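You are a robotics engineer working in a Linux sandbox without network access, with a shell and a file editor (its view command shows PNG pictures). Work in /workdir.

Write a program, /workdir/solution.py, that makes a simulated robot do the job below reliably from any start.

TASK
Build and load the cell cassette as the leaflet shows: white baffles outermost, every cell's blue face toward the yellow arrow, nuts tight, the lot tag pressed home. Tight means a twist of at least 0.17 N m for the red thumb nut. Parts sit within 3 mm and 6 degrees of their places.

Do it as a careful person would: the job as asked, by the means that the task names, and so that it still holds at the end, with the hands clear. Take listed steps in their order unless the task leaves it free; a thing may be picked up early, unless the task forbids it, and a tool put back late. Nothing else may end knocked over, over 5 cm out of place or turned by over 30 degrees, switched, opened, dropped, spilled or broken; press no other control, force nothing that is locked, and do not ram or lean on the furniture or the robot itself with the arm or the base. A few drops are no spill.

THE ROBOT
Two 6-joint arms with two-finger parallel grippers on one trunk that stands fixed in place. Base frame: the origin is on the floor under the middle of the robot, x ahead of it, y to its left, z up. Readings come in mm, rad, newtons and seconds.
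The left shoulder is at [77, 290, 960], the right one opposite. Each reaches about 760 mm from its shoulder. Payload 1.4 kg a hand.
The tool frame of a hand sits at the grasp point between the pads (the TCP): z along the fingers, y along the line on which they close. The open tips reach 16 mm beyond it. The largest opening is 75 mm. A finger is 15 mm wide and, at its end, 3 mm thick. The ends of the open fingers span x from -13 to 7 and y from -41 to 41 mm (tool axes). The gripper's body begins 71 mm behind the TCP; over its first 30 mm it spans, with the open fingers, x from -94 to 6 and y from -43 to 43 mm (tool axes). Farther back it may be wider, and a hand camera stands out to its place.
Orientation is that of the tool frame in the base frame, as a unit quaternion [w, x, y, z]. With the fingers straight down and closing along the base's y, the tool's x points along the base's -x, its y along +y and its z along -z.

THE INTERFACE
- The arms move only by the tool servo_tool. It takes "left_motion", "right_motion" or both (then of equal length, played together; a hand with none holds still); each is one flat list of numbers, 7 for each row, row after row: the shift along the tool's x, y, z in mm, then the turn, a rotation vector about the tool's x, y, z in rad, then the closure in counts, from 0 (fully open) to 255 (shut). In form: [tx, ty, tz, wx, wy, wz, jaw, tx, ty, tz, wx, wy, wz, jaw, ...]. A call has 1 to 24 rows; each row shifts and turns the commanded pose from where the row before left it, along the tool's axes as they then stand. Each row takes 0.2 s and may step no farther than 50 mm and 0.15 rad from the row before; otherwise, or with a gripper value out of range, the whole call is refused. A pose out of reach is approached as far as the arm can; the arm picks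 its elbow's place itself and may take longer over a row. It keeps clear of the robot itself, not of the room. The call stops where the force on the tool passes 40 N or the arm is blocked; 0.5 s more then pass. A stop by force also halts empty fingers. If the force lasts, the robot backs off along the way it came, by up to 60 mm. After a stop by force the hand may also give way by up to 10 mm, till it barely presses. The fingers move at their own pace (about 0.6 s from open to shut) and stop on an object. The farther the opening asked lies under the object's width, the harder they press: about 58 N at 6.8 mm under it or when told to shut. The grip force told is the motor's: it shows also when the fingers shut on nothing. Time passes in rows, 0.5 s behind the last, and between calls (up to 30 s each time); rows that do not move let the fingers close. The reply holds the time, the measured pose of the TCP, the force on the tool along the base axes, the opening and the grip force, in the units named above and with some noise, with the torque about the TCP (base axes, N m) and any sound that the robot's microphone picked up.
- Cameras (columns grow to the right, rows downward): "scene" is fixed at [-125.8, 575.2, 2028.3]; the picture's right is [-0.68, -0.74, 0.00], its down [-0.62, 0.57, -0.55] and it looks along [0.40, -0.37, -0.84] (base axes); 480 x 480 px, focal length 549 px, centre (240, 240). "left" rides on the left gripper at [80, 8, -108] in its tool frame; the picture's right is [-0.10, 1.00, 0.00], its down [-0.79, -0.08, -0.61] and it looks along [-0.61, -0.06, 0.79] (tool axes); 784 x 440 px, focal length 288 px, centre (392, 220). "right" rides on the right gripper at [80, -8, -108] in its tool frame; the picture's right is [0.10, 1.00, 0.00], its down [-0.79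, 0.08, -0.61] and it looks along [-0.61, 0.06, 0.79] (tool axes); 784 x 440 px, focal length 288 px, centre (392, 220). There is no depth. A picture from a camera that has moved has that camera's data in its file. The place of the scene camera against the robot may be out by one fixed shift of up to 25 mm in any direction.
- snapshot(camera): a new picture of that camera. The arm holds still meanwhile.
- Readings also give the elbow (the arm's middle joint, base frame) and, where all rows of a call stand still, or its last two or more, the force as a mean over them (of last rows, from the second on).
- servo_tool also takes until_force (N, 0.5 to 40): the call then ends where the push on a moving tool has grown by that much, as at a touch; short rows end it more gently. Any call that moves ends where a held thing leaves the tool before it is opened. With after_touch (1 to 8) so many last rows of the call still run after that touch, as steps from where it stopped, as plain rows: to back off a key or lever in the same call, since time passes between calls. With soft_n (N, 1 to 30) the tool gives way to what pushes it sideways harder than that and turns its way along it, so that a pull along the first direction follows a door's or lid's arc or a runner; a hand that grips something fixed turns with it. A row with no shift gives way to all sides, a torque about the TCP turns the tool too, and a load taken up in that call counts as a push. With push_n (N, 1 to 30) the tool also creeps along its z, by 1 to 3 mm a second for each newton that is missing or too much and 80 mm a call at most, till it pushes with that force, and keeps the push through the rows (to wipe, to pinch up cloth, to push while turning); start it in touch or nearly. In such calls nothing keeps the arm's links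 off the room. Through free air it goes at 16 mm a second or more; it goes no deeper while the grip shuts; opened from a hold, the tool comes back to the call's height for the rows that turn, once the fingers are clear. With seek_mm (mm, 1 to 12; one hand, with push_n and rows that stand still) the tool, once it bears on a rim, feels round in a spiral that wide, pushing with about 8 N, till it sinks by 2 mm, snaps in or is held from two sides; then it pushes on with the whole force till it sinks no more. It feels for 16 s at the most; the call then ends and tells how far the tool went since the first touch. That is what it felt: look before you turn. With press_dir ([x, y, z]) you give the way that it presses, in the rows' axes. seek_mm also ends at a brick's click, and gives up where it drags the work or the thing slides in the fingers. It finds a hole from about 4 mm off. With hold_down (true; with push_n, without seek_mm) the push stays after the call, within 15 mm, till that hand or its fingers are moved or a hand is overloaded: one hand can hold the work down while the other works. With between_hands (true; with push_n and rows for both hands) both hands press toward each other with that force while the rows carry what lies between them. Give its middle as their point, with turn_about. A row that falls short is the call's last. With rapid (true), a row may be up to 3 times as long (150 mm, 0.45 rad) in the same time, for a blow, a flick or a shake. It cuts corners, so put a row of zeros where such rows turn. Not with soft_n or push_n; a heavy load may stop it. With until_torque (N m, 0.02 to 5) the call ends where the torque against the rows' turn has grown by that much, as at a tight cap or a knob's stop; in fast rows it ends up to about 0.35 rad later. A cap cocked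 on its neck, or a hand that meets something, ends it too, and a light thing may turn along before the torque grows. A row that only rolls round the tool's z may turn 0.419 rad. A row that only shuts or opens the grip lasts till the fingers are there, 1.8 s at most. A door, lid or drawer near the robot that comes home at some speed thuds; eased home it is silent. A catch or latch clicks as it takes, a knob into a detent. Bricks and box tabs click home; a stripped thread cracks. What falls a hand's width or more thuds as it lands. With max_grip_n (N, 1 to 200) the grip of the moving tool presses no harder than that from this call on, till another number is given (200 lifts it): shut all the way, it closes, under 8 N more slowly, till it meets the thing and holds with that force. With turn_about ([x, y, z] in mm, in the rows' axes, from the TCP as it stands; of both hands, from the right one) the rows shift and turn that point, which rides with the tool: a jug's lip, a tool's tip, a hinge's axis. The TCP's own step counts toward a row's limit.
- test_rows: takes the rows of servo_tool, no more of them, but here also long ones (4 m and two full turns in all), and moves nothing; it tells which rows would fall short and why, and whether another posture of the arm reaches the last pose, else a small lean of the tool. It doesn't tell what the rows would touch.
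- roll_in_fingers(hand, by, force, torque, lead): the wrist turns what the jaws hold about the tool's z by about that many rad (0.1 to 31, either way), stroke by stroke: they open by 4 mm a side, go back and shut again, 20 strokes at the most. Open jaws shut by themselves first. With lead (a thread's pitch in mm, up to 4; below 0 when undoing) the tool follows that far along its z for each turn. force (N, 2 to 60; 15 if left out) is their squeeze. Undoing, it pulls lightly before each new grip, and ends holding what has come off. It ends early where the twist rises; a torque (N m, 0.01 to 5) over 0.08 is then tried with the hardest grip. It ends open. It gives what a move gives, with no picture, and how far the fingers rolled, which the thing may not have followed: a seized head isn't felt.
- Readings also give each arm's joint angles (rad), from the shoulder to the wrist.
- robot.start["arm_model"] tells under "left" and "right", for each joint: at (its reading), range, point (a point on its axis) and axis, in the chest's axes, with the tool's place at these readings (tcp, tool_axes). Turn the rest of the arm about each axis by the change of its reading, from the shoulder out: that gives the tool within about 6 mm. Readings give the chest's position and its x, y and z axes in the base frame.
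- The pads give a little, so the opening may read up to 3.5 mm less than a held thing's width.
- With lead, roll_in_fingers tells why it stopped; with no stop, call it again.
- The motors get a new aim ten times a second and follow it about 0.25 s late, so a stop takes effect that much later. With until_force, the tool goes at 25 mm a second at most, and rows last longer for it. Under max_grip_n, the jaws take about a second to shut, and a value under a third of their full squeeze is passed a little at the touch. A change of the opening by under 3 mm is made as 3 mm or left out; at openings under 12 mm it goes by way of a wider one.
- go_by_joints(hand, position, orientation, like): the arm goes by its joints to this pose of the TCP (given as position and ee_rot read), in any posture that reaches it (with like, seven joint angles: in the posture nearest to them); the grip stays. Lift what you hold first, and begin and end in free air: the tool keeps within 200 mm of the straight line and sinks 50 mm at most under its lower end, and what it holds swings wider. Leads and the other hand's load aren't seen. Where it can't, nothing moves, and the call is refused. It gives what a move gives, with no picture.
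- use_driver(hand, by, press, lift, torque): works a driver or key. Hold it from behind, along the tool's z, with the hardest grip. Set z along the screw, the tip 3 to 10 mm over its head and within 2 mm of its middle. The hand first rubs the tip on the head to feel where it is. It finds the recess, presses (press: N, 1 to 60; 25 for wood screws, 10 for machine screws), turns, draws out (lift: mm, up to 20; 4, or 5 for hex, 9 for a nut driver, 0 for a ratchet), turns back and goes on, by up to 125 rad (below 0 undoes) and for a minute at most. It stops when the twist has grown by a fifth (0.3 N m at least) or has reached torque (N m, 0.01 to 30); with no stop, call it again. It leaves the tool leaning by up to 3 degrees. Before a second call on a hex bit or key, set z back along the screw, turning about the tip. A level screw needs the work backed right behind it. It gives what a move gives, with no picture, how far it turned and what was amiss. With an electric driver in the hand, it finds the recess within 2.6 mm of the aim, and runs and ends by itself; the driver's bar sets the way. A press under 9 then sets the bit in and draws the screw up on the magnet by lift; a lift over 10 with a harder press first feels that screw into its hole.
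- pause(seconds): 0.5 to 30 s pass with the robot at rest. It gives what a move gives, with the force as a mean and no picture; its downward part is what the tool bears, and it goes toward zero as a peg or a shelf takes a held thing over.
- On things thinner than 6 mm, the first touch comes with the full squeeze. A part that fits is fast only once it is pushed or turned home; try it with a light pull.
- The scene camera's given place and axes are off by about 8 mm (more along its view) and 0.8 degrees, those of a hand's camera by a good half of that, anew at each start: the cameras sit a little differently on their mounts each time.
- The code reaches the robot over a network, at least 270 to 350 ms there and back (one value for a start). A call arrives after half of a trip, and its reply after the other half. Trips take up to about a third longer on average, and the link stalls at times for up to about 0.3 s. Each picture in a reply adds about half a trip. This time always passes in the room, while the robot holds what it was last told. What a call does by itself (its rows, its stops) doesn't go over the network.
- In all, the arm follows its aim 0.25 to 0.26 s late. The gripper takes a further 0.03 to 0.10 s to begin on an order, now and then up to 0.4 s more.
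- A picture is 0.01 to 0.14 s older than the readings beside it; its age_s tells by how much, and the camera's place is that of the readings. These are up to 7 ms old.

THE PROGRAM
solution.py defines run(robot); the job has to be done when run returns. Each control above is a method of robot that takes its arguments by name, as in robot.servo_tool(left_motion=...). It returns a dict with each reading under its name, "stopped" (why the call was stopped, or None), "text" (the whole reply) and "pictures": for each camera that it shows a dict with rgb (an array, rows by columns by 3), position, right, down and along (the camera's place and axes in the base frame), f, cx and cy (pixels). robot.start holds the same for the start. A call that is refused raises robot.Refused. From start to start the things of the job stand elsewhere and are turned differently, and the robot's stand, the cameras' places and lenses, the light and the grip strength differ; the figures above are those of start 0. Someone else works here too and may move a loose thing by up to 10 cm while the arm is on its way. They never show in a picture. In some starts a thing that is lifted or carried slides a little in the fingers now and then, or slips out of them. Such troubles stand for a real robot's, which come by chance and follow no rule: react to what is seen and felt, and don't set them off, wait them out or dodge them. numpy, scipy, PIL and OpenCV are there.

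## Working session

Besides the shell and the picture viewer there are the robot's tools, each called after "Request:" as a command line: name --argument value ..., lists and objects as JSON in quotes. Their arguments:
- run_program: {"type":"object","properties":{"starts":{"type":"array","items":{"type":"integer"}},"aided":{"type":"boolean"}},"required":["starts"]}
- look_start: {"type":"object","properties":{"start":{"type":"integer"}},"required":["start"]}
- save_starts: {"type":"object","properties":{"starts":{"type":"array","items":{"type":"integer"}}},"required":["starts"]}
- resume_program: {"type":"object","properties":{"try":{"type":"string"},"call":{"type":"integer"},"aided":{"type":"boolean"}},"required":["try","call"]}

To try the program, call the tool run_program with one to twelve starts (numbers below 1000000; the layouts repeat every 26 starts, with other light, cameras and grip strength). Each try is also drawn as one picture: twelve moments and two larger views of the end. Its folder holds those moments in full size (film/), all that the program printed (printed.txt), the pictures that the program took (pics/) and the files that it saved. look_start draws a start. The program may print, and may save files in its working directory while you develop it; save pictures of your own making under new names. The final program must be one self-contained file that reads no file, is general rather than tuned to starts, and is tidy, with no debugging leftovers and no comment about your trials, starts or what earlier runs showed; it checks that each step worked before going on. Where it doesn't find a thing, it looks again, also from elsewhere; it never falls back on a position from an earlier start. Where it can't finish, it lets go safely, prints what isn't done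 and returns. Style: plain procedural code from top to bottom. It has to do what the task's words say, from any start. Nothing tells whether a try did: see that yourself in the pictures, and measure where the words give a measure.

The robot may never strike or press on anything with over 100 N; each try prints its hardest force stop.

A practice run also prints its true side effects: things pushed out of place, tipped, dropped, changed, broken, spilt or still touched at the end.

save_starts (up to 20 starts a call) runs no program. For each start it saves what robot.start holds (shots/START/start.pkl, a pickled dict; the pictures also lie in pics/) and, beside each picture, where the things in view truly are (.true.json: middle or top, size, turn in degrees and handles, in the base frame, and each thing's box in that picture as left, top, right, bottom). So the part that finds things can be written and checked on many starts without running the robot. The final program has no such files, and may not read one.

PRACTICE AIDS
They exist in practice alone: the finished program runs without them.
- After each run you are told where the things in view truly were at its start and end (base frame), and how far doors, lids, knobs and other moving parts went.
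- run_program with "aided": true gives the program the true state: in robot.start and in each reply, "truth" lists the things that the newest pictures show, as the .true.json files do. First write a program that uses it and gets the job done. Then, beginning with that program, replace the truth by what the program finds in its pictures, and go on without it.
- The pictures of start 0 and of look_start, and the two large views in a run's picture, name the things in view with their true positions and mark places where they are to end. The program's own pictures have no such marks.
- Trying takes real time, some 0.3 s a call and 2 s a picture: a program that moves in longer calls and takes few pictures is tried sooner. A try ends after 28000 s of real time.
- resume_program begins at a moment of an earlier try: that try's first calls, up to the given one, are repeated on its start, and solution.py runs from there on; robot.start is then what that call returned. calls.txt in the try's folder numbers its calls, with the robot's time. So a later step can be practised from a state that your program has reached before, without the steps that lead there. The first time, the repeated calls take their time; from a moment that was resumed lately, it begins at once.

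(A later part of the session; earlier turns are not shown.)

```bash
cd /workdir && cat src/70_skills.py
```

```text
# ---------------------------------------------------------------- taking and placing

def root(name):
    return lineage(name)[-1]


def look(robot, hand, *parts, again=False):
    """Takes a picture and brings all that shows in it up to date, these parts with special care.

    Things may have shifted a little, unless this is another look at the same moment. A thing that
    is not where it was is sought nearby. Returns for each thing whether it was seen.
    """
    view = state["view"] = make_view(*picture(robot, hand))
    for name in () if again else lying_about(None):
        loosen_on_table(name, 0.6, 0.3)
        for part in with_contents(name)[1:]:
            loosen(part, spread((0.1, 0.1, 0), 0.05))
    seen = take_in(view)
    for name in lying_about(None):
        if name in astray or (seen[name] is False and (name in map(root, parts) or in_plain_view(view, name))):
            seen[name] = find(view, name, np.inf if name in astray else 130)
            note("SOUGHT", name, seen[name])
        if seen[name]:
            astray.discard(name)
    seen.update({name: confirm(view, name) for name in {*held.values(), *parts} - set(seen)})
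    trace(view, "look")
    return seen


def look_from_side(robot, hand, name):
    """Lets the other hand look at what this one works on, since a camera hardly sees shifts along its line of sight."""
    pose = side_view(OTHER[hand], name)
    note("NO SIDE VIEW") if pose is None else 0
    if pose is not None:
        with contextlib.suppress(LookupError):
            if stride(world(OTHER[hand]), pose) > 1:
                travel(robot, OTHER[hand], pose)
            seen = look(robot, OTHER[hand], name, again=True)[name]
            note("side view", name, seen, norm(middle(name) - world(OTHER[hand] + " eye")[:3, 3]))


def in_plain_view(view, name):
    eye = world(view["hand"] + " eye")[:3, 3]
    whole = len(exposed(name, eye, [name])["at"])
    return len(visible(view, name)["at"]) > 0.6 * whole and norm(eye - world(name)[:3, 3]) < 330


def examine(robot, name):
    """Takes a close look at a thing on the table and works out afresh which way it points."""
    astray.add(name)
    inspect(robot, name)


def inspect(robot, name, distance=60, tries=3, needed=1):
    """Looks at a thing from up to so many different sides until it has been seen so often. Returns whether it was."""
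    used = []
    for hand, tool in viewpoints(middle(name), distance + shape[name]["high"][2] / 2):
        if all(stride(tool, other) > 200 for other in used):
            used.append(tool)
            travel(robot, hand, tool)
            needed -= bool(look(robot, hand, name)[name])
            if not needed or len(used) == tries:
                break
    return not needed


def grounded(name):
    """The pose of a part moved straight down or up until it touches the table."""
    return shift(z=TABLE - carry(world(name), shape[name]["skin"])[:, 2].min()) @ world(name)


def lose(name):
    """Notes that a part has fallen, to somewhere about under its last place."""
    put(name, None, grounded(name))
    astray.add(name)
    fallen.add(name)
    mounted.pop(name, None)


def expect(name, pose, seen):
    """Raises LookupError unless a thing, if it showed in the last look, is about at this pose."""
    if seen[name] is False and parent[name] not in HANDS:
        astray.add(name if seen[root(name)] and name not in done else root(name))
    if seen[name] is False or stride(pose, world(name)) > 45:
        raise LookupError(name + " is not where it was")


def offset(name, pose):
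    """The twist from a pose to where a thing is, in the pose's axes."""
    return untwist(inverse(pose) @ world(name))


def back_off(robot, hand):
    tool = world(hand)
    follow(robot, hand, straight(hand, tool, raised(tool)) + straight(hand, raised(tool), stand_off(hand, tool)), 14)


def grip(robot, hand, name, hold, how):
    """Shuts the hand on a thing. Raises LookupError if it has moved or the opening comes out wrong."""
    planned = world(name)

    def aim_anew():
        expect(name, planned, look(robot, hand, name))
        return world(name) @ hold

    closure[hand] = counts(how["jaws"])
    spoilt.append(planned @ hold)
    travel(robot, hand, stand_off(hand, planned @ hold))
    tool = aim_anew()
    slide(robot, hand, first_in_reach(hand, [raised(tool, z) for z in (30, 22)]), 14)
    arrive(robot, hand, raised(tool), 2.0, 2)
    tool = aim_anew()
    for _ in range(3):
        slide(robot, hand, raised(tool, -how["sink"]), 7)
        note("at grasp", name, offset(hand, tool) * (1, 1, 1, 57, 57, 57), state["reply"][hand + "_ft_force"])
        if norm(offset(hand, raised(tool, -how["sink"] * 0.8))[:3]) < 3:
            break
        learn_droop(hand, 0.6)
    if norm(offset(hand, tool)[:3]) < 7:
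        set_jaws(robot, hand, 0, max_grip_n=how["squeeze"])
        note("shut", opening[hand])
    if is_empty(hand) or not -2.5 < opening[hand] - how["width"] < 2:
        set_jaws(robot, hand, how["jaws"])
        back_off(robot, hand)
        raise LookupError("no grip on " + name)
    spoilt.pop()


def take(robot, hand, name, hold, how):
    """Grips a part and lets it ride on the hand from then on."""
    grip(robot, hand, name, hold, how)
    slip = untwist(inverse(world(hand)) @ world(name) @ hold) * (1, 0, 1, 0, 1, 0)
    if parent[name] in CONTENTS:
        home[name] = parent[name], local[name]
    put(name, hand, twist(slip) @ inverse(hold), IN_GRIP, world(hand))
    held[hand] = name


def pick(robot, hand, name, hold, how):
    rise = lift(name, how)
    take(robot, hand, name, hold, how)
    slide(robot, hand, raised(world(hand), rise), 7)
    check_hold(robot, hand)
    note("in hand", untwist(local[name] @ hold) * (1, 1, 1, 57, 57, 57))


def pass_on(robot, giver, wanted=None):
    """Gives what a hand holds to the other, if that helps to mount it. Returns whether there was a way."""
    name = held[giver]
    usual, taker = HANDLING[kind(name)], OTHER[giver]
    way = kind(name) not in ROUND and plan_handover(name, as_held(name, usual), held_as_usual(name), wanted)
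    note("HANDOVER", name, giver, way and (way[2][:3], way[3][:3, 3]))
    if way:
        travel(robot, giver, way[2] @ way[1])
        take(robot, taker, name, way[3], usual)
        del held[giver]
        set_jaws(robot, giver, opening[giver] + 15)
        slide(robot, giver, first_in_reach(giver, [world(giver) @ shift(z=-back) for back in (50, 35, 22)]))
        park(robot, giver)
        check_hold(robot, taker)
        note("in hand", untwist(local[name] @ way[3]) * (1, 1, 1, 57, 57, 57))
    return bool(way)


def is_empty(hand):
    return opening[hand] < 1.2


def check_hold(robot, hand, *goals):
    """Looks at what a hand holds. Raises LookupError if it is lost, or if where it should go has moved."""
    if is_empty(hand):
        raise LookupError(held[hand] + " has slipped out")
    before = [world(name) for name in goals]
    seen = look(robot, hand, *goals)
    note("POOR HOLD", held[hand]) if not seen[held[hand]] else 0
    for name, pose in zip(goals, before):
        expect(name, pose, seen)


def release(robot, hand, holder, pose):
    """Opens the hand on a thing that should now have this pose in that holder. Returns whether it is seen."""
    name = held.pop(hand)
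    bear(robot, hand)
    set_jaws(robot, hand, opening[hand] + 15)
    put(name, holder, pose, spread(1.0, 0.7) * (holder is not None))
    if holder is None:
        loosen_on_table(name, 4, 4)
    back_off(robot, hand)
    if look(robot, hand, name)[name] or inspect(robot, name):
        return True
    lose(name)
    return False


def set_down(robot, hand, spot):
    name = held[hand]
    travel(robot, hand, ABOVE @ spot @ inverse(local[name]))
    check_hold(robot, hand)
    arrive(robot, hand, shift(z=10) @ spot @ inverse(local[name]), 1.5, 2)
    slide(robot, hand, shift(z=-3) @ spot @ inverse(local[name]), 4)
    rest(robot, hand)
    release(robot, hand, None, spot)


def misses(name, seat):
    """How far each tip of a thing is from its place in a seat on the base, in the seat's axes."""
    tips = HANDLING[kind(name)]["tips"]
    return carry(inverse(world("base") @ seat) @ world(name), tips) - tips


def height(name, seat):
    return misses(name, seat)[:, 2].max()


def is_down(name, seat):
    z = misses(name, seat)[:, 2] - HANDLING[kind(name)]["depth"]
    return z.mean() < 2.5 and z.max() < 5


def over(name, seat, z):
    """The tool pose that holds a thing this high over its seat."""
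    return world("base") @ shift(z=z) @ seat @ inverse(local[name])


def line_up(robot, hand, name, seat):
    """Brings the held thing just over its seat. Returns whether it is seen to be near enough."""
    how = HANDLING[kind(name)]
    for allowed in (1.1, 1.4, 2.5):
        arrive(robot, hand, over(name, seat, how["entry"] + 3.5), how["slack"].min(), 3)
        check_hold(robot, hand)
        note("hover", name, misses(name, seat).ravel())
        if norm(misses(name, seat)[:, :2] / how["slack"]).max() < allowed:
            return True
    return False


def jiggle(robot, hand, name, seat, size):
    """Sways a thing that has caught round its seat, under a light push."""
    t, level = np.linspace(0, 2 * math.pi, 60), height(name, seat) - 3.5
    sway = np.c_[np.sin(2 * t), np.sin(3 * t), np.sin(5 * t) / 200] * size
    poses = [over(name, seat @ shift(x, y) @ turn(Z, yaw), level) for x, y, yaw in sway]
    follow(robot, hand, joints_in_reach(hand, poses), 5)
    note("jiggled", name, misses(name, seat).ravel())


def lower(robot, hand, name, seat):
    """Lets the held thing down into its seat step by step, jiggling it where it catches. Returns whether it is down."""
    how, sizes = HANDLING[kind(name)], [5.0, 3.5, 2.5]
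    while True:
        goal = max(height(name, seat) - 11, how["depth"] - 4)
        slide(robot, hand, over(name, seat, goal), 5)
        if goal < how["depth"] or height(name, seat) > goal + 5:
            rest(robot, hand)
            check_hold(robot, hand)
            note("down", name, misses(name, seat).ravel(), state["reply"][hand + "_ft_force"])
            if is_down(name, seat):
                return True
            if height(name, seat) > goal + 4:
                if not sizes:
                    return False
                if len(sizes) < 3:
                    look_from_side(robot, hand, name)
                jiggle(robot, hand, name, seat, sizes.pop())


def push(robot, hand, forces):
    """Pushes straight down, harder and harder, until something snaps or the arm can do no more. Returns the former."""
    heard.clear()
    with contextlib.suppress(LookupError):
        for force in forces:
            bear(robot, hand, (0, 0, -force))
            note("push", force, state["reply"][hand + "_ft_force"], heard)
            if "snap" in " ".join(heard):
                break
    bear(robot, hand, (0, 0, -3))
    state["snapped"] = "snap" in " ".join(heard)
    return state["snapped"]


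def resists_pull(robot, hand):
    bear(robot, hand)
    before = world(hand)
    slide(robot, hand, shift(z=8) @ before, 4)
    rest(robot, hand)
    note("pull", (world(hand) - before)[:3, 3], state["reply"][hand + "_ft_force"])
    return (world(hand) - before)[2, 3] < 2.5


def push_in(robot, hand, name, seat):
    """Dips the held tag into its hole and pushes it home, or at least far enough for it to stand."""
    slide(robot, hand, over(name, seat, HANDLING["tag"]["depth"] - 1), 3)
    rest(robot, hand)
    check_hold(robot, hand)
    note("dipped", misses(name, seat).ravel(), state["reply"][hand + "_ft_force"])
    if norm(misses(name, seat)[0, :2]) > 1.8 and height(name, seat) > 8.8:
        return False
    for forces in ((7, 15), (15, 21, 26)):
        if push(robot, hand, forces):
            return True
        loosen(name, IN_GRIP, world(hand))
        loosen(hand, spread(1.5, 0.3))
        check_hold(robot, hand)
        look_from_side(robot, hand, name)
        note("pushed", forces, misses(name, seat).ravel())
        if height(name, seat) < 5.5 or norm(misses(name, seat)[0, :2]) > 2.5:
            break
    return height(name, seat) < 7 and norm(misses(name, seat)[0, :2]) < 6 or resists_pull(robot, hand)


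def insert(robot, hand, name, seat):
    """Puts the held part into its seat. Returns whether it went in; if not, it is still held."""
    def clear():
        return first_in_reach(hand, [over(name, seat, HANDLING[kind(name)]["entry"] + z) for z in (14, 10, 6)])

    travel(robot, hand, clear())
    for _ in range(8 if name == "tag" else 4):
        loosen(name, 0.6 * IN_GRIP, world(hand))
        check_hold(robot, hand, "base")
        look_from_side(robot, hand, name)
        if line_up(robot, hand, name, seat) and (push_in if name == "tag" else lower)(robot, hand, name, seat):
            return True
        slide(robot, hand, shift(z=(clear() - world(hand))[2, 3]) @ world(hand))
    spoilt.append(over(name, seat, HANDLING[kind(name)]["depth"]))
    return False


def stray_yellow():
    """How many yellow pixels round the tag's hole in the last picture the standing tag does not explain."""
    view = state["view"]
    yellow = (view["maps"][8 + COLOURS.index("yellow")] == 0) & ~taken_pixels(view, set(shape) - {"tag"})
    spots = carry(inverse(world("base")), table_points(view, np.argwhere(yellow)[:, ::-1], TABLE + 16))
    note("stray", (norm(spots[:, :2] - TAG_HOLE) < 35).sum())
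    return (norm(spots[:, :2] - TAG_HOLE) < 35).sum()


def in_seat(name, seat):
    miss, upright = misses(name, seat), (inverse(seat) @ local[name])[2, 2] > math.cos(5 * DEG)
    note("IN SEAT", name, miss.ravel(), upright)
    highest = HANDLING[kind(name)]["depth"] + 2.5
    return upright and abs(miss[:, :2]).max() < 2.3 and -5 < height(name, seat) < highest \
        and (name != "tag" or stray_yellow() < 20)


def press_home(robot):
    """Takes the standing tag from above and presses it down until it snaps or is seen to be home."""
    for force in (30, 34, 36):
        way = None if state["snapped"] else plan_press()
        if way is None:
            break
        hand = way[1]
        grip(robot, hand, "tag", way[2], TAG_PRESS)
        push(robot, hand, force * np.array([0.4, 0.65, 0.85, 1, 1]))
        bear(robot, hand)
        set_jaws(robot, hand, TAG_PRESS["jaws"])
        put("tag", "base", shift(z=1) @ mounted["tag"], spread((0.25, 0.25, 3), 0.5))
        back_off(robot, hand)
        seen = look(robot, hand, "tag")["tag"] or inspect(robot, "tag")
        look_from_side(robot, hand, "tag")
        note("PRESSED", seen, state["snapped"], misses("tag", mounted["tag"]))
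        if seen and force > 30 and height("tag", mounted["tag"]) < 0.9 and in_seat("tag", mounted["tag"]):
            return True
    return state["snapped"]


def twisting(hand):
    return state["reply"][hand + "_moment"][2]


def wrench(robot, hand):
    """Twists the firmly gripped nut on in small steps while it resists. Returns whether it has come tight.

    The joints' friction adds about 0.04 N m to the moment that is read.
    """
    before, moments, peak = world(hand), [], 0.0
    for lead in range(600, 1100, 25):
        bear(robot, hand, torque=(0, 0, -lead))
        moments.append(twisting(hand))
        note("wrench", lead, heading(before @ inverse(world(hand))) / DEG, moments[-1], opening[hand])
        if len(moments) > 2:
            peak = max(peak, np.mean(moments[-3:]))
            if not max(0.1, peak - 0.06) < np.mean(moments[-3:]) < 0.29 or heading(before @ inverse(world(hand))) > 0.8:
                break
    bear(robot, hand)
    return peak > 0.25


def run_down(robot, hand, tools):
    """Turns the lightly gripped nut along these tool poses. Returns whether it began to resist."""
    for piece in np.array_split(tools, 3):
        with contextlib.suppress(LookupError):
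            follow(robot, hand, joints_for(hand, piece), 40)
        note("stroke", opening[hand], offset(hand, piece[-1])[:3], twisting(hand))
        if twisting(hand) > 0.1 or state["reply"]["stopped"]:
            return True
    return False


def tighten(robot, name, hand, holds):
    """Runs a nut down in strokes with a grip so light that it slips at the end, then twists it tight."""
    seat, jaws, firm = mounted[name], HANDLING["nut"]["jaws"], False

    def tools():
        return world("base") @ shift(z=height(name, seat)) @ seat @ holds

    park(robot, OTHER[hand])
    closure[hand] = counts(jaws)
    travel(robot, hand, ABOVE @ tools()[0])
    expect(name, world(name), look(robot, hand, name))
    slide(robot, hand, tools()[0], 7)
    for _ in range(1200 // len(holds)):
        put(name, "base", shift(z=height(name, seat)) @ seat, spread((0.15, 0.15, 0.5), 0.2))
        if look(robot, hand, name)["base"] is False or stride(world(hand), tools()[0]) > 25:
            break
        if norm(offset(hand, tools()[0])[:3]) > 1.5:
            arrive(robot, hand, tools()[0], 1.5, 2)
        note("NUT", name, height(name, seat), firm)
        set_jaws(robot, hand, 0, max_grip_n=200 if firm else 9)
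        gripped = 22 < opening[hand] < 26.5
        tight = gripped and firm and wrench(robot, hand)
        firm = gripped and not firm and (run_down(robot, hand, tools()) or height(name, seat) < 0.6) and height(name, seat) < 3
        set_jaws(robot, hand, jaws)
        if tight or not gripped:
            back_off(robot, hand)
            return tight
        stop = np.argmin([stride(tool, world(hand)) for tool in tools()])
        follow(robot, hand, joints_for(hand, tools()[stop::-1]), 40)
        learn_droop(hand, 0.5)
    back_off(robot, hand)
    return False
```

```bash
cd /workdir && cat src/10_math.py src/20_shapes.py src/30_belief.py
```

```text
"""Builds and loads the cell cassette.

Every part has a small model made of convex solids. The hand cameras fit these models to the edges
and colours in their pictures, and one Kalman filter keeps the poses of the parts together with the
errors of the arms and of the camera mounts. Lengths are in mm, angles in rad unless they say
otherwise, and a pose is a 4 x 4 matrix.
"""
import contextlib
import itertools
import math

import cv2
import numpy as np
from scipy.optimize import linear_sum_assignment
from scipy.spatial import ConvexHull
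from scipy.spatial.transform import Rotation

HANDS = ("left", "right")
SIDE = {"left": 1, "right": -1}
OTHER = {"left": "right", "right": "left"}
TABLE = 740.0
DEG = math.pi / 180
X, Y, Z = 0, 1, 2
rng = np.random.default_rng(0)


# ---------------------------------------------------------------- poses

def frame(rot, at):
    m = np.eye(4)
    m[:3, :3], m[:3, 3] = rot, at
    return m


def shift(x=0.0, y=0.0, z=0.0):
    m = np.eye(4)
    m[:3, 3] = x, y, z
    return m


def turn(axis, angle):
    i, j = (axis + 1) % 3, (axis + 2) % 3
    m = np.eye(4)
    m[i, i] = m[j, j] = math.cos(angle)
    m[j, i] = math.sin(angle)
    m[i, j] = -m[j, i]
    return m


def on_table(x, y, yaw):
    return shift(x, y, TABLE) @ turn(Z, yaw)


def inverse(m):
    return frame(m[:3, :3].T, -m[:3, :3].T @ m[:3, 3])


def carry(m, points):
    return np.asarray(points, float) @ m[:3, :3].T + m[:3, 3]


def twist(v):
    """The pose that shifts by v[:3] and turns by the rotation vector v[3:]."""
    return frame(cv2.Rodrigues(np.array(v[3:], float))[0], v[:3])


def untwist(m):
    return np.r_[m[:3, 3], Rotation.from_matrix(m[:3, :3]).as_rotvec()]


def adjoint(m):
    """Carries a small twist from the frame m into the frame in which m is given."""
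    a = np.zeros((6, 6))
    a[:3, :3] = a[3:, 3:] = m[:3, :3]
    a[:3, 3:] = np.cross(m[:3, 3], m[:3, :3].T).T
    return a


def heading(m):
    return math.atan2(m[1, 0], m[0, 0])


def wrap(angle):
    return (angle + math.pi) % (2 * math.pi) - math.pi


def norm(v, axis=-1):
    return np.linalg.norm(v, axis=axis)


def spread(mm, degrees):
    """Standard deviations of a twist, from one or three shifts and one or three turns."""
    return np.r_[np.broadcast_to(mm, 3), np.broadcast_to(degrees, 3) * DEG]


DOWN = turn(Y, math.pi)


def tool_at(x, y, z, azimuth=0.0, lean=0.0):
    """A tool pose whose fingers lean from straight down toward the azimuth, away from the camera."""
    return shift(x, y, z) @ turn(Z, azimuth) @ turn(Y, -lean) @ DOWN


# ---------------------------------------------------------------- kinematics

UPPER_ARM, FOREARM, FOREARM_BEND = 264.0, math.hypot(245, 60), math.atan2(60, 245)
LOWEST = np.array([-2.0, -1.3, 0.42, -1.38, 0.2, -1.92])
HIGHEST = np.array([2.4, 1.9, 2.8, 1.40, 2.94, 1.92])


def forward(hand, q):
    """The pose of the TCP as the robot reckons it from the six joints."""
    s = SIDE[hand]
    return (shift(60, 300 * s, 960) @ turn(Z, -s * q[0]) @ shift(20) @ turn(Y, q[1]) @ shift(z=UPPER_ARM)
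            @ turn(Y, q[2] - math.pi / 2) @ shift(245, 0, 60) @ turn(Y, q[3] - math.pi / 2) @ shift(z=-74)
            @ turn(X, s * (q[4] - math.pi / 2)) @ turn(Z, s * q[5]) @ DOWN @ shift(44, 0, 166.3))


def backward(hand, tool):
    """The joints for one or many poses of the TCP. Beyond reach the elbow comes out below its straight angle."""
    s = SIDE[hand]
    tx, tz = np.moveaxis(tool[..., :3, 0], -1, 0), np.moveaxis(tool[..., :3, 2], -1, 0)
    wx, wy, wz = np.moveaxis(tool[..., :3, :] @ (-44, 0, -166.3, 1) - (60, 300 * s, 960), -1, 0)
    azimuth = np.arctan2(wy, wx)
    ca, sa = np.cos(azimuth), np.sin(azimuth)
    side = np.arcsin(np.clip(ca * tz[1] - sa * tz[0], -1, 1))
    pitch = np.arctan2(ca * tz[0] + sa * tz[1], -tz[2])
    cp, sp = np.cos(pitch), np.sin(pitch)
    out, up = np.hypot(wx, wy) - 74 * sp - 20, wz + 74 * cp
    cosine = (out ** 2 + up ** 2 - UPPER_ARM ** 2 - FOREARM ** 2) / (2 * UPPER_ARM * FOREARM)
    bend = np.arccos(np.clip(cosine, -1, 1))
    shoulder = np.arctan2(out, up) - np.arctan2(FOREARM * np.sin(bend), UPPER_ARM + FOREARM * np.cos(bend))
    elbow = bend + FOREARM_BEND - np.sqrt(2 * np.maximum(0, cosine - 1))
    level = np.array([-cp * ca, -cp * sa, -sp])
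    roll = np.arctan2((tx * np.cross(tz, level, axis=0)).sum(0), (tx * level).sum(0))
    return np.stack([-s * azimuth, shoulder, elbow, math.pi - pitch - shoulder - elbow,
                     math.pi / 2 + s * side, -s * roll], -1)


def leeway(q):
    """How far the joints stay inside their working range; the last 100 mm before the arm is straight count as 1 rad."""
    bend = q[..., 2] - FOREARM_BEND
    return np.minimum(np.minimum(q - LOWEST, HIGHEST - q).min(-1), 0.645 * bend * abs(bend) - 0.07)


# ---------------------------------------------------------------- models

COLOURS = ("dark", "white", "teal", "red", "yellow", "blue", "table", "grey")


def box(x0, x1, y0, y1, z0, z1):
    return list(itertools.product((x0, x1), (y0, y1), (z0, z1)))


def slab(x, y, z0, z1):
    return box(-x, x, -y, y, z0, z1)


def tooth(x0, x1, y0, y1, z0, z1, cut0, cut1, rise):
    """A box whose top edges at both x ends are chamfered."""
    return box(x0, x1, y0, y1, z0, z1 - rise) + [(x, y, z1) for x in (x0 + cut0, x1 - cut1) for y in (y0, y1)]


def across(points):
    return [(y, x, z) for x, y, z in points]


def circle(x, y, z, radius, n=24):
    return [(x + radius * math.cos(a), y + radius * math.sin(a), z) for a in np.arange(n) * 2 * math.pi / n]


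def rod(x, radius, z0, z1, n=24):
    return circle(x, 0, z0, radius, n) + circle(x, 0, z1, radius, n)


def teeth(y0, y1, z0, z1, end=100.0, bevel=3):
    """A row of teeth that leaves nine slots."""
    return [tooth(max(22 * k + 2.5, -end), min(22 * k + 19.5, end), y0, y1, z0, z1,
                  3 if k > -5 else bevel, 3 if k < 4 else bevel, 4) for k in range(-5, 5)]


def inside(planes, points, margin=1e-6):
    return (points @ planes[:, :3].T + planes[:, 3] < margin).all(1)


def skin(points, gap):
    """Points all over the surface of a convex solid, about a gap apart."""
    hull = ConvexHull(np.array(points, float))
    found = []
    for a, b, c in hull.points[hull.simplices]:
        n = math.ceil(max(norm(a - b), norm(b - c), norm(c - a)) / gap * 2)
        i, j = np.tril_indices(n + 1)
        found.append(a + np.outer(i / n, b - a) + np.outer(j / n, c - b))
    found = np.concatenate([hull.points] + found)
    return found[np.unique((found / gap).round(), axis=0, return_index=True)[1]]


def model(solids, marks=(), step=4.0, sharp=0.85):
    """Prepares a model from convex solids and drawn outlines, each given as (points, colour).

    A colour may be a dict by face normal. The edges are sampled; each sample has a probe inside
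    both of its faces, where the picture should show that face's colour.
    """
    hulls = [ConvexHull(np.array(points, float)) for points, _ in solids]
    planes = [np.unique(hull.equations.round(7), axis=0) for hull in hulls]
    lines = []
    for hull, (_, colour) in zip(hulls, solids):
        for i, j in np.ndindex(hull.neighbors.shape):
            other = hull.neighbors[i, j]
            normals = hull.equations[[i, other], :3]
            if other > i and normals[0] @ normals[1] < 0.99999:
                a, b = hull.points[np.delete(hull.simplices[i], j)]
                inward = np.cross(normals, b - a) / norm(b - a)
                inward *= -np.sign((inward * normals[::-1]).sum(1))[:, None]
                paint = [colour.get(tuple(n.round().astype(int))) if isinstance(colour, dict) else colour
                         for n in normals]
                inward *= np.minimum(((hull.points - a) @ inward.T).max(0) / 2, 7)[:, None]
                lines.append((a, b, normals, inward, paint, False))
    for points, colour in marks:
        points = np.array(points, float)
        for a, b in zip(points, np.roll(points, -1, 0)):
            inward = 2 * np.cross((0, 0, 1), b - a) / norm(b - a)
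            lines.append((a, b, np.eye(3)[[2, 2]], np.array([inward, inward]), [colour, None], True))
    rows = []
    for a, b, normals, inward, paint, drawn in lines:
        n = max(1, round(norm(b - a) / step))
        paint = [COLOURS.index(c) if c else -1 for c in paint]
        rows += [(a + (b - a) * (k + 0.5) / n, (b - a) / n, normals, inward, paint, drawn) for k in range(n)]
    at, along, normals, inward, paint, drawn = (np.array(column) for column in zip(*rows))
    ring = [at + 0.2 * (math.cos(a) * normals[:, 0] + math.sin(a) * inward[:, 0] / norm(inward[:, :1]))
            for a in np.arange(24) * math.pi / 12 + 0.01]
    buried = sum(np.any([inside(p, r) for p in planes], 0).astype(int) for r in ring)
    smooth = ~drawn & ((normals[:, 0] * normals[:, 1]).sum(1) > sharp)
    keep = drawn | (buried < 12) | (~smooth & (buried > 12) & (buried < 23))
    probes = at[:, None] + inward
    covered = np.any([inside(p, (probes + 0.2 * normals).reshape(-1, 3)) for p in planes], 0)
    paint[covered.reshape(-1, 2)] = -1
    boxes = np.array([(hull.min_bound, hull.max_bound) for hull in hulls])
    return {"at": at[keep], "along": along[keep], "normals": normals[keep], "probes": probes[keep],
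            "paint": paint[keep], "smooth": smooth[keep], "planes": planes, "boxes": boxes,
            "low": boxes.min((0, 1)), "high": boxes.max((0, 1)), "solids": [hull.points for hull in hulls],
            "skin": np.concatenate([skin(hull.points, 2.5 * step) for hull in hulls])}


def base_model():
    solids = [(box(-156, 130, -84, 84, 0, 10), "dark"), (box(-156, -126, -84, 84, 10, 16), "dark")]
    for k in (-1, 1):
        solids += [(t, None) for t in teeth(35 * k, 45 * k, 10, 20)]
        solids.append((rod(STUD * k, 3, 10, STUD_TOP - 0.9, 16), None))
        for x in (-STUD, STUD):
            solids.append((tooth(x + 6.5, x + 11.5, 48 * k, 72 * k, 10, 16, 2.5, 0, 3), None))
            solids.append((tooth(x - 11.5, x - 6.5, 48 * k, 72 * k, 10, 16, 0, 2.5, 3), None))
    label = [(-154, -5, 16.1), (-128, -5, 16.1), (-128, 45.4, 16.1), (-154, 45.4, 16.1)]
    return model(solids, [(label, "yellow"), (circle(*TAG_HOLE, 16.1, 4.4, 12), None)])


def finger_model(k):
    """A finger whose pad lies in the plane y = 0 and whose back is on the side k."""
    tip = [(7.3, 3, 14.5), (7.3, 0, 14.8), (-3.9, 3, 14.7), (-3.9, 0, 15), (-16.7, 0, 0.3), (-16.7, 3, 0.3)]
    knuckle = [(7.4, 7.7, -12.6), (7.4, 0, -12.6), (-28.4, 0.8, -12.6)]
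    root = [(7.6, 25.2, -54.9), (7.3, 25.4, -65.9), (7.3, 0, -65.9), (-57, 25.2, -66.6), (-67, 3.3, -55), (-67, 3.3, -66)]
    return model([(np.array(solid) * (1, k, 1), "dark") for solid in (tip + knuckle, knuckle + root)], step=2, sharp=-2)


STUD, STUD_TOP, PITCH, TAG_HOLE = 114.0, 101.0, 22.0, (-141.3, -55.3)
UP, FRONT, BACK = (0, 0, 1), (-1, 0, 0), (1, 0, 0)
MODELS = {
    "base": base_model(),
    "rack": model([(slab(104, 70, 0, 8), "dark")] + [(t, None) for k in (-1, 1) for t in teeth(40 * k, 50 * k, 8, 30, bevel=0)]),
    "stand": model([(slab(45, 60, 0, 8), "dark")] + [(box(x + 6.5 * i, x + 12.5 * i, 28 * k, 52 * k, 8, 23.5), "dark")
                                                     for x, i, k in itertools.product((-27, 27), (-1, 1), (-1, 1))]),
    "block": model([(slab(18, 18, 0, 16), "dark")], [(circle(0, 0, 16.1, 4.9, 12), None)], step=3),
    "end plate": model([(solid, {UP: "white"}) for solid in (
        slab(6, 84, 0, 44), across(tooth(-65, 65, -6, 6, 44, 66, 2, 2, 3)), across(tooth(76, 84, -6, 6, 44, 66, 2, 0, 3)),
        across(tooth(-84, -76, -6, 6, 44, 66, 0, 2, 3)))], [(circle(0, 0, 66.1, 3.8, 12), None)], step=3),
    "comb": model([(solid, "teal") for solid in [box(-124, 124, -8.9, 0.6, 0, 14)] + teeth(0.6, 9, 0, 14, 101.5)], step=3),
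    "cell": model([(slab(1.5, 64, 0, 64), {UP: "white", FRONT: "blue", BACK: "grey"})], step=3),
    "baffle": model([(slab(1.5, 64, 0, 64), {UP: "white", FRONT: "grey", BACK: "grey"})], step=3),
    "bar": model([(slab(128, 11, 0, 10), "dark")], [(circle(k * STUD, 0, 10.1, 3.8, 12), None) for k in (-1, 1)]),
    "nut": model([(rod(0, 12.5, 5, 14), "red"), (rod(0, 6.5, 0, 5, 16), None)], [(circle(0, 0, 14.1, 3.7, 12), None)], step=3),
    "tag": model([(rod(0, 8.4, 0.3, 13.7), "yellow"), (rod(0, 3.8, -9, 0.3, 16) + circle(0, 0, -10, 3, 16), "yellow")], step=2),
}


# ---------------------------------------------------------------- what is known, and how well

parent, local, shape, place_in_state = {}, {}, {}, {}
arm_error = {hand: np.zeros(15) for hand in HANDS}
joints, seen_from, table_colour, listed_mount, listed_shift = {}, {}, {}, {}, {}
state = {"cov": np.zeros((0, 0)), "leaflet": [], "snapped": False}
ARM_SPREAD = np.r_[np.full(6, 3.5 * DEG), np.full(3, 2 * DEG), spread(40, 0.5)]
ARM_MISFIT = spread(1.0, 0.2)


def joint_error(q, e):
    """By how much the links stand off the joint readings q, through offsets and sag."""
    upper, fore = np.sin(q[..., 1:2]) - 0.5, np.sin(q[..., 1:2] + q[..., 2:3] - FOREARM_BEND) - 0.9
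    return e[:6] + upper * (0, e[6], 0, 0, 0, 0) + fore * (0, e[7], e[8], 0, 0, 0)


def trunk_error(e):
    return shift(60, 0, 960) @ twist(e[9:]) @ shift(-60, 0, -960)


def true_tool(hand, q, error=None):
    """Where the TCP truly is at these joint readings."""
    e = arm_error[hand] if error is None else error
    return trunk_error(e) @ forward(hand, q + joint_error(q, e))


def joints_for(hand, tool):
    """The joint readings at which the TCP is truly at this pose, or at each of many."""
    e = arm_error[hand]
    q = links = backward(hand, inverse(trunk_error(e)) @ tool @ inverse(local[hand]))
    for _ in range(3):
        q = links - joint_error(q, e)
    return q


def set_joints(hand, q):
    joints[hand] = q
    local[hand + " arm"] = true_tool(hand, q)


def world(name):
    return local[name] if parent[name] is None else world(parent[name]) @ local[name]


def middle(name):
    return carry(world(name), (shape[name]["low"] + shape[name]["high"]) / 2)


def lineage(name):
    return [] if name is None else [name] + lineage(parent[name])


def family(name):
    """The things that are modelled and ride on this one, itself included."""
    return [n for n in shape if name in lineage(n)]


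def put(name, holder, pose, sigma=0.0, about=None):
    """Sets a thing's pose in its holder's frame and forgets what was known of it."""
    if name not in place_in_state:
        size, n = (15 if name.endswith(" arm") else 6), len(state["cov"])
        place_in_state[name] = slice(n, n + size)
        state["cov"] = np.pad(state["cov"], (0, size))
    parent[name], local[name] = holder, pose
    state["cov"][place_in_state[name], :] = state["cov"][:, place_in_state[name]] = 0
    loosen(name, sigma, about)


def loosen(name, sigma, about=None):
    """Adds uncertainty to a thing, along its own axes or those of a frame given in the world."""
    part = place_in_state[name]
    added = np.eye(part.stop - part.start) * np.square(sigma)
    if about is not None:
        a = adjoint(inverse(world(name)) @ about)
        added = a @ added @ a.T
    state["cov"][part, part] += added


def loosen_on_table(name, mm, degrees):
    loosen(name, spread((mm, mm, 0.1), (0.03, 0.03, degrees)), shift(*world(name)[:3, 3]))


def remember():
    return dict(local), dict(arm_error), state["cov"].copy()


def restore(memory):
    local.update(memory[0])
    arm_error.update(memory[1])
    state["cov"] = memory[2].copy()


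def nudge(step):
    for name, part in place_in_state.items():
        if name.endswith(" arm"):
            hand = name.split()[0]
            arm_error[hand] = arm_error[hand] + step[part]
            set_joints(hand, joints[hand])
        elif step[part].any():
            local[name] = local[name] @ twist(step[part])


def arm_jacobian(hand):
    back = inverse(local[hand + " arm"])
    columns = []
    for e in np.eye(15) * 1e-5:
        d = back @ true_tool(hand, joints[hand], arm_error[hand] + e)
        columns.append(np.r_[d[:3, 3], d[2, 1], d[0, 2], d[1, 0]] / 1e-5)
    return np.array(columns).T


def arm_jacobians():
    return {hand + " arm": arm_jacobian(hand) for hand in HANDS}


def sensitivity(name, eye, arms):
    """How each number of the state moves a thing against a camera, as a twist in the thing's frame."""
    a, back = np.zeros((6, len(state["cov"]))), inverse(world(name))
    for sign, leaf in ((1, name), (-1, eye)):
        for node in lineage(leaf):
            block = sign * adjoint(back @ world(node))
            a[:, place_in_state[node]] += block @ arms[node] if node in arms else block
    return a


def tie(name, eye, arms):
    """Lets a thing's place on the table share the doubt about the camera that it was read from."""
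    level, part = adjoint(inverse(world(name)) @ shift(*world(name)[:3, 3])), place_in_state[name]
    f = np.eye(len(state["cov"]))
    f[part] -= level @ np.diag([1, 1, 0, 0, 0, 1]) @ np.linalg.inv(level) @ sensitivity(name, eye, arms)
    state["cov"] = f @ state["cov"] @ f.T


def set_opening(hand, width):
    for k, name in ((1, " finger a"), (-1, " finger b")):
        local[hand + name] = shift(y=k * SIDE[hand] * width / 2)


def kind(name):
    return name.rstrip(" 0123456789")


def add(name, holder, pose, sigma=0.0, body=None):
    shape[name] = body or MODELS[kind(name)]
    put(name, holder, pose, sigma)


def relabel(name, symmetry):
    """Gives a thing another pose in which it looks the same."""
    part, change = place_in_state[name], adjoint(inverse(symmetry))
    local[name] = local[name] @ symmetry
    state["cov"][part, :] = change @ state["cov"][part, :]
    state["cov"][:, part] = state["cov"][:, part] @ change.T


def usual_joints(hand):
    return backward(hand, tool_at(400, 220 * SIDE[hand], 860))


def doubt_arm(hand, share):
    """An arm's errors may turn the tool by degrees, but they shift the TCP only a little."""
    put(hand + " arm", None, np.eye(4), share * ARM_SPREAD)
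    set_joints(hand, usual_joints(hand))
    part = place_in_state[hand + " arm"]
    cov, slope = state["cov"][part, part], arm_jacobian(hand)[:3]
    cov -= cov @ slope.T @ np.linalg.solve(slope @ cov @ slope.T + (7 * share) ** 2 * np.eye(3), slope @ cov)


def recentre():
    """Shifts and turns all that is known so that both TCPs are about where the robot reads them."""
    believed = np.array([true_tool(hand, usual_joints(hand))[:3, 3] for hand in HANDS])
    dx, dy, _ = believed[0] - believed[1]
    move = shift(400) @ turn(Z, math.atan2(dx, dy)) @ shift(*-believed.mean(0)[:2])
    for hand in HANDS:
        e = arm_error[hand]
        arm_error[hand] = np.r_[e[:9], untwist(shift(-60, 0, -960) @ move @ trunk_error(e) @ shift(60, 0, 960))]
        doubt_arm(hand, 0.4)
    for name in shape:
        if parent[name] is None:
            put(name, None, move @ local[name])
            loosen_on_table(name, 8, 2)


def add_hand(hand):
    s = SIDE[hand]
    doubt_arm(hand, 1.0)
    put(hand, hand + " arm", np.eye(4))
    put(hand + " eye", hand, listed_mount[hand], spread((5, 5, 7), 0.6))
    add(hand + " finger a", hand, np.eye(4), body=finger_model(s))
    add(hand + " finger b", hand, np.eye(4), body=finger_model(-s))
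    for finger, k in ((" a", s), (" b", -s)):
        heel = [(x, y * k, z) for x, z, thick in ((-44, -27, 12), (-94, -52, 22), (-94, -66, 22), (-50, -66, 22)) for y in (0, thick)]
        add(hand + " heel" + finger, hand + " finger" + finger, np.eye(4), body=model([(heel, None)], step=2))
    add(hand + " carriage", hand + " finger a", np.eye(4), body=model([(box(-50, 10, -37 * s, 23 * s, -77, -66), None)]))
    add(hand + " body", hand, np.eye(4), body=model([(box(-94, 9, -43, 43, -240, -73), None),
                                                     (box(9, 62, 2 * s, 14 * s, -132, -120), None)], step=5))
    add(hand + " camera", hand + " eye", np.eye(4), body=model([(slab(14, 14, -26, -2), None)]))
```

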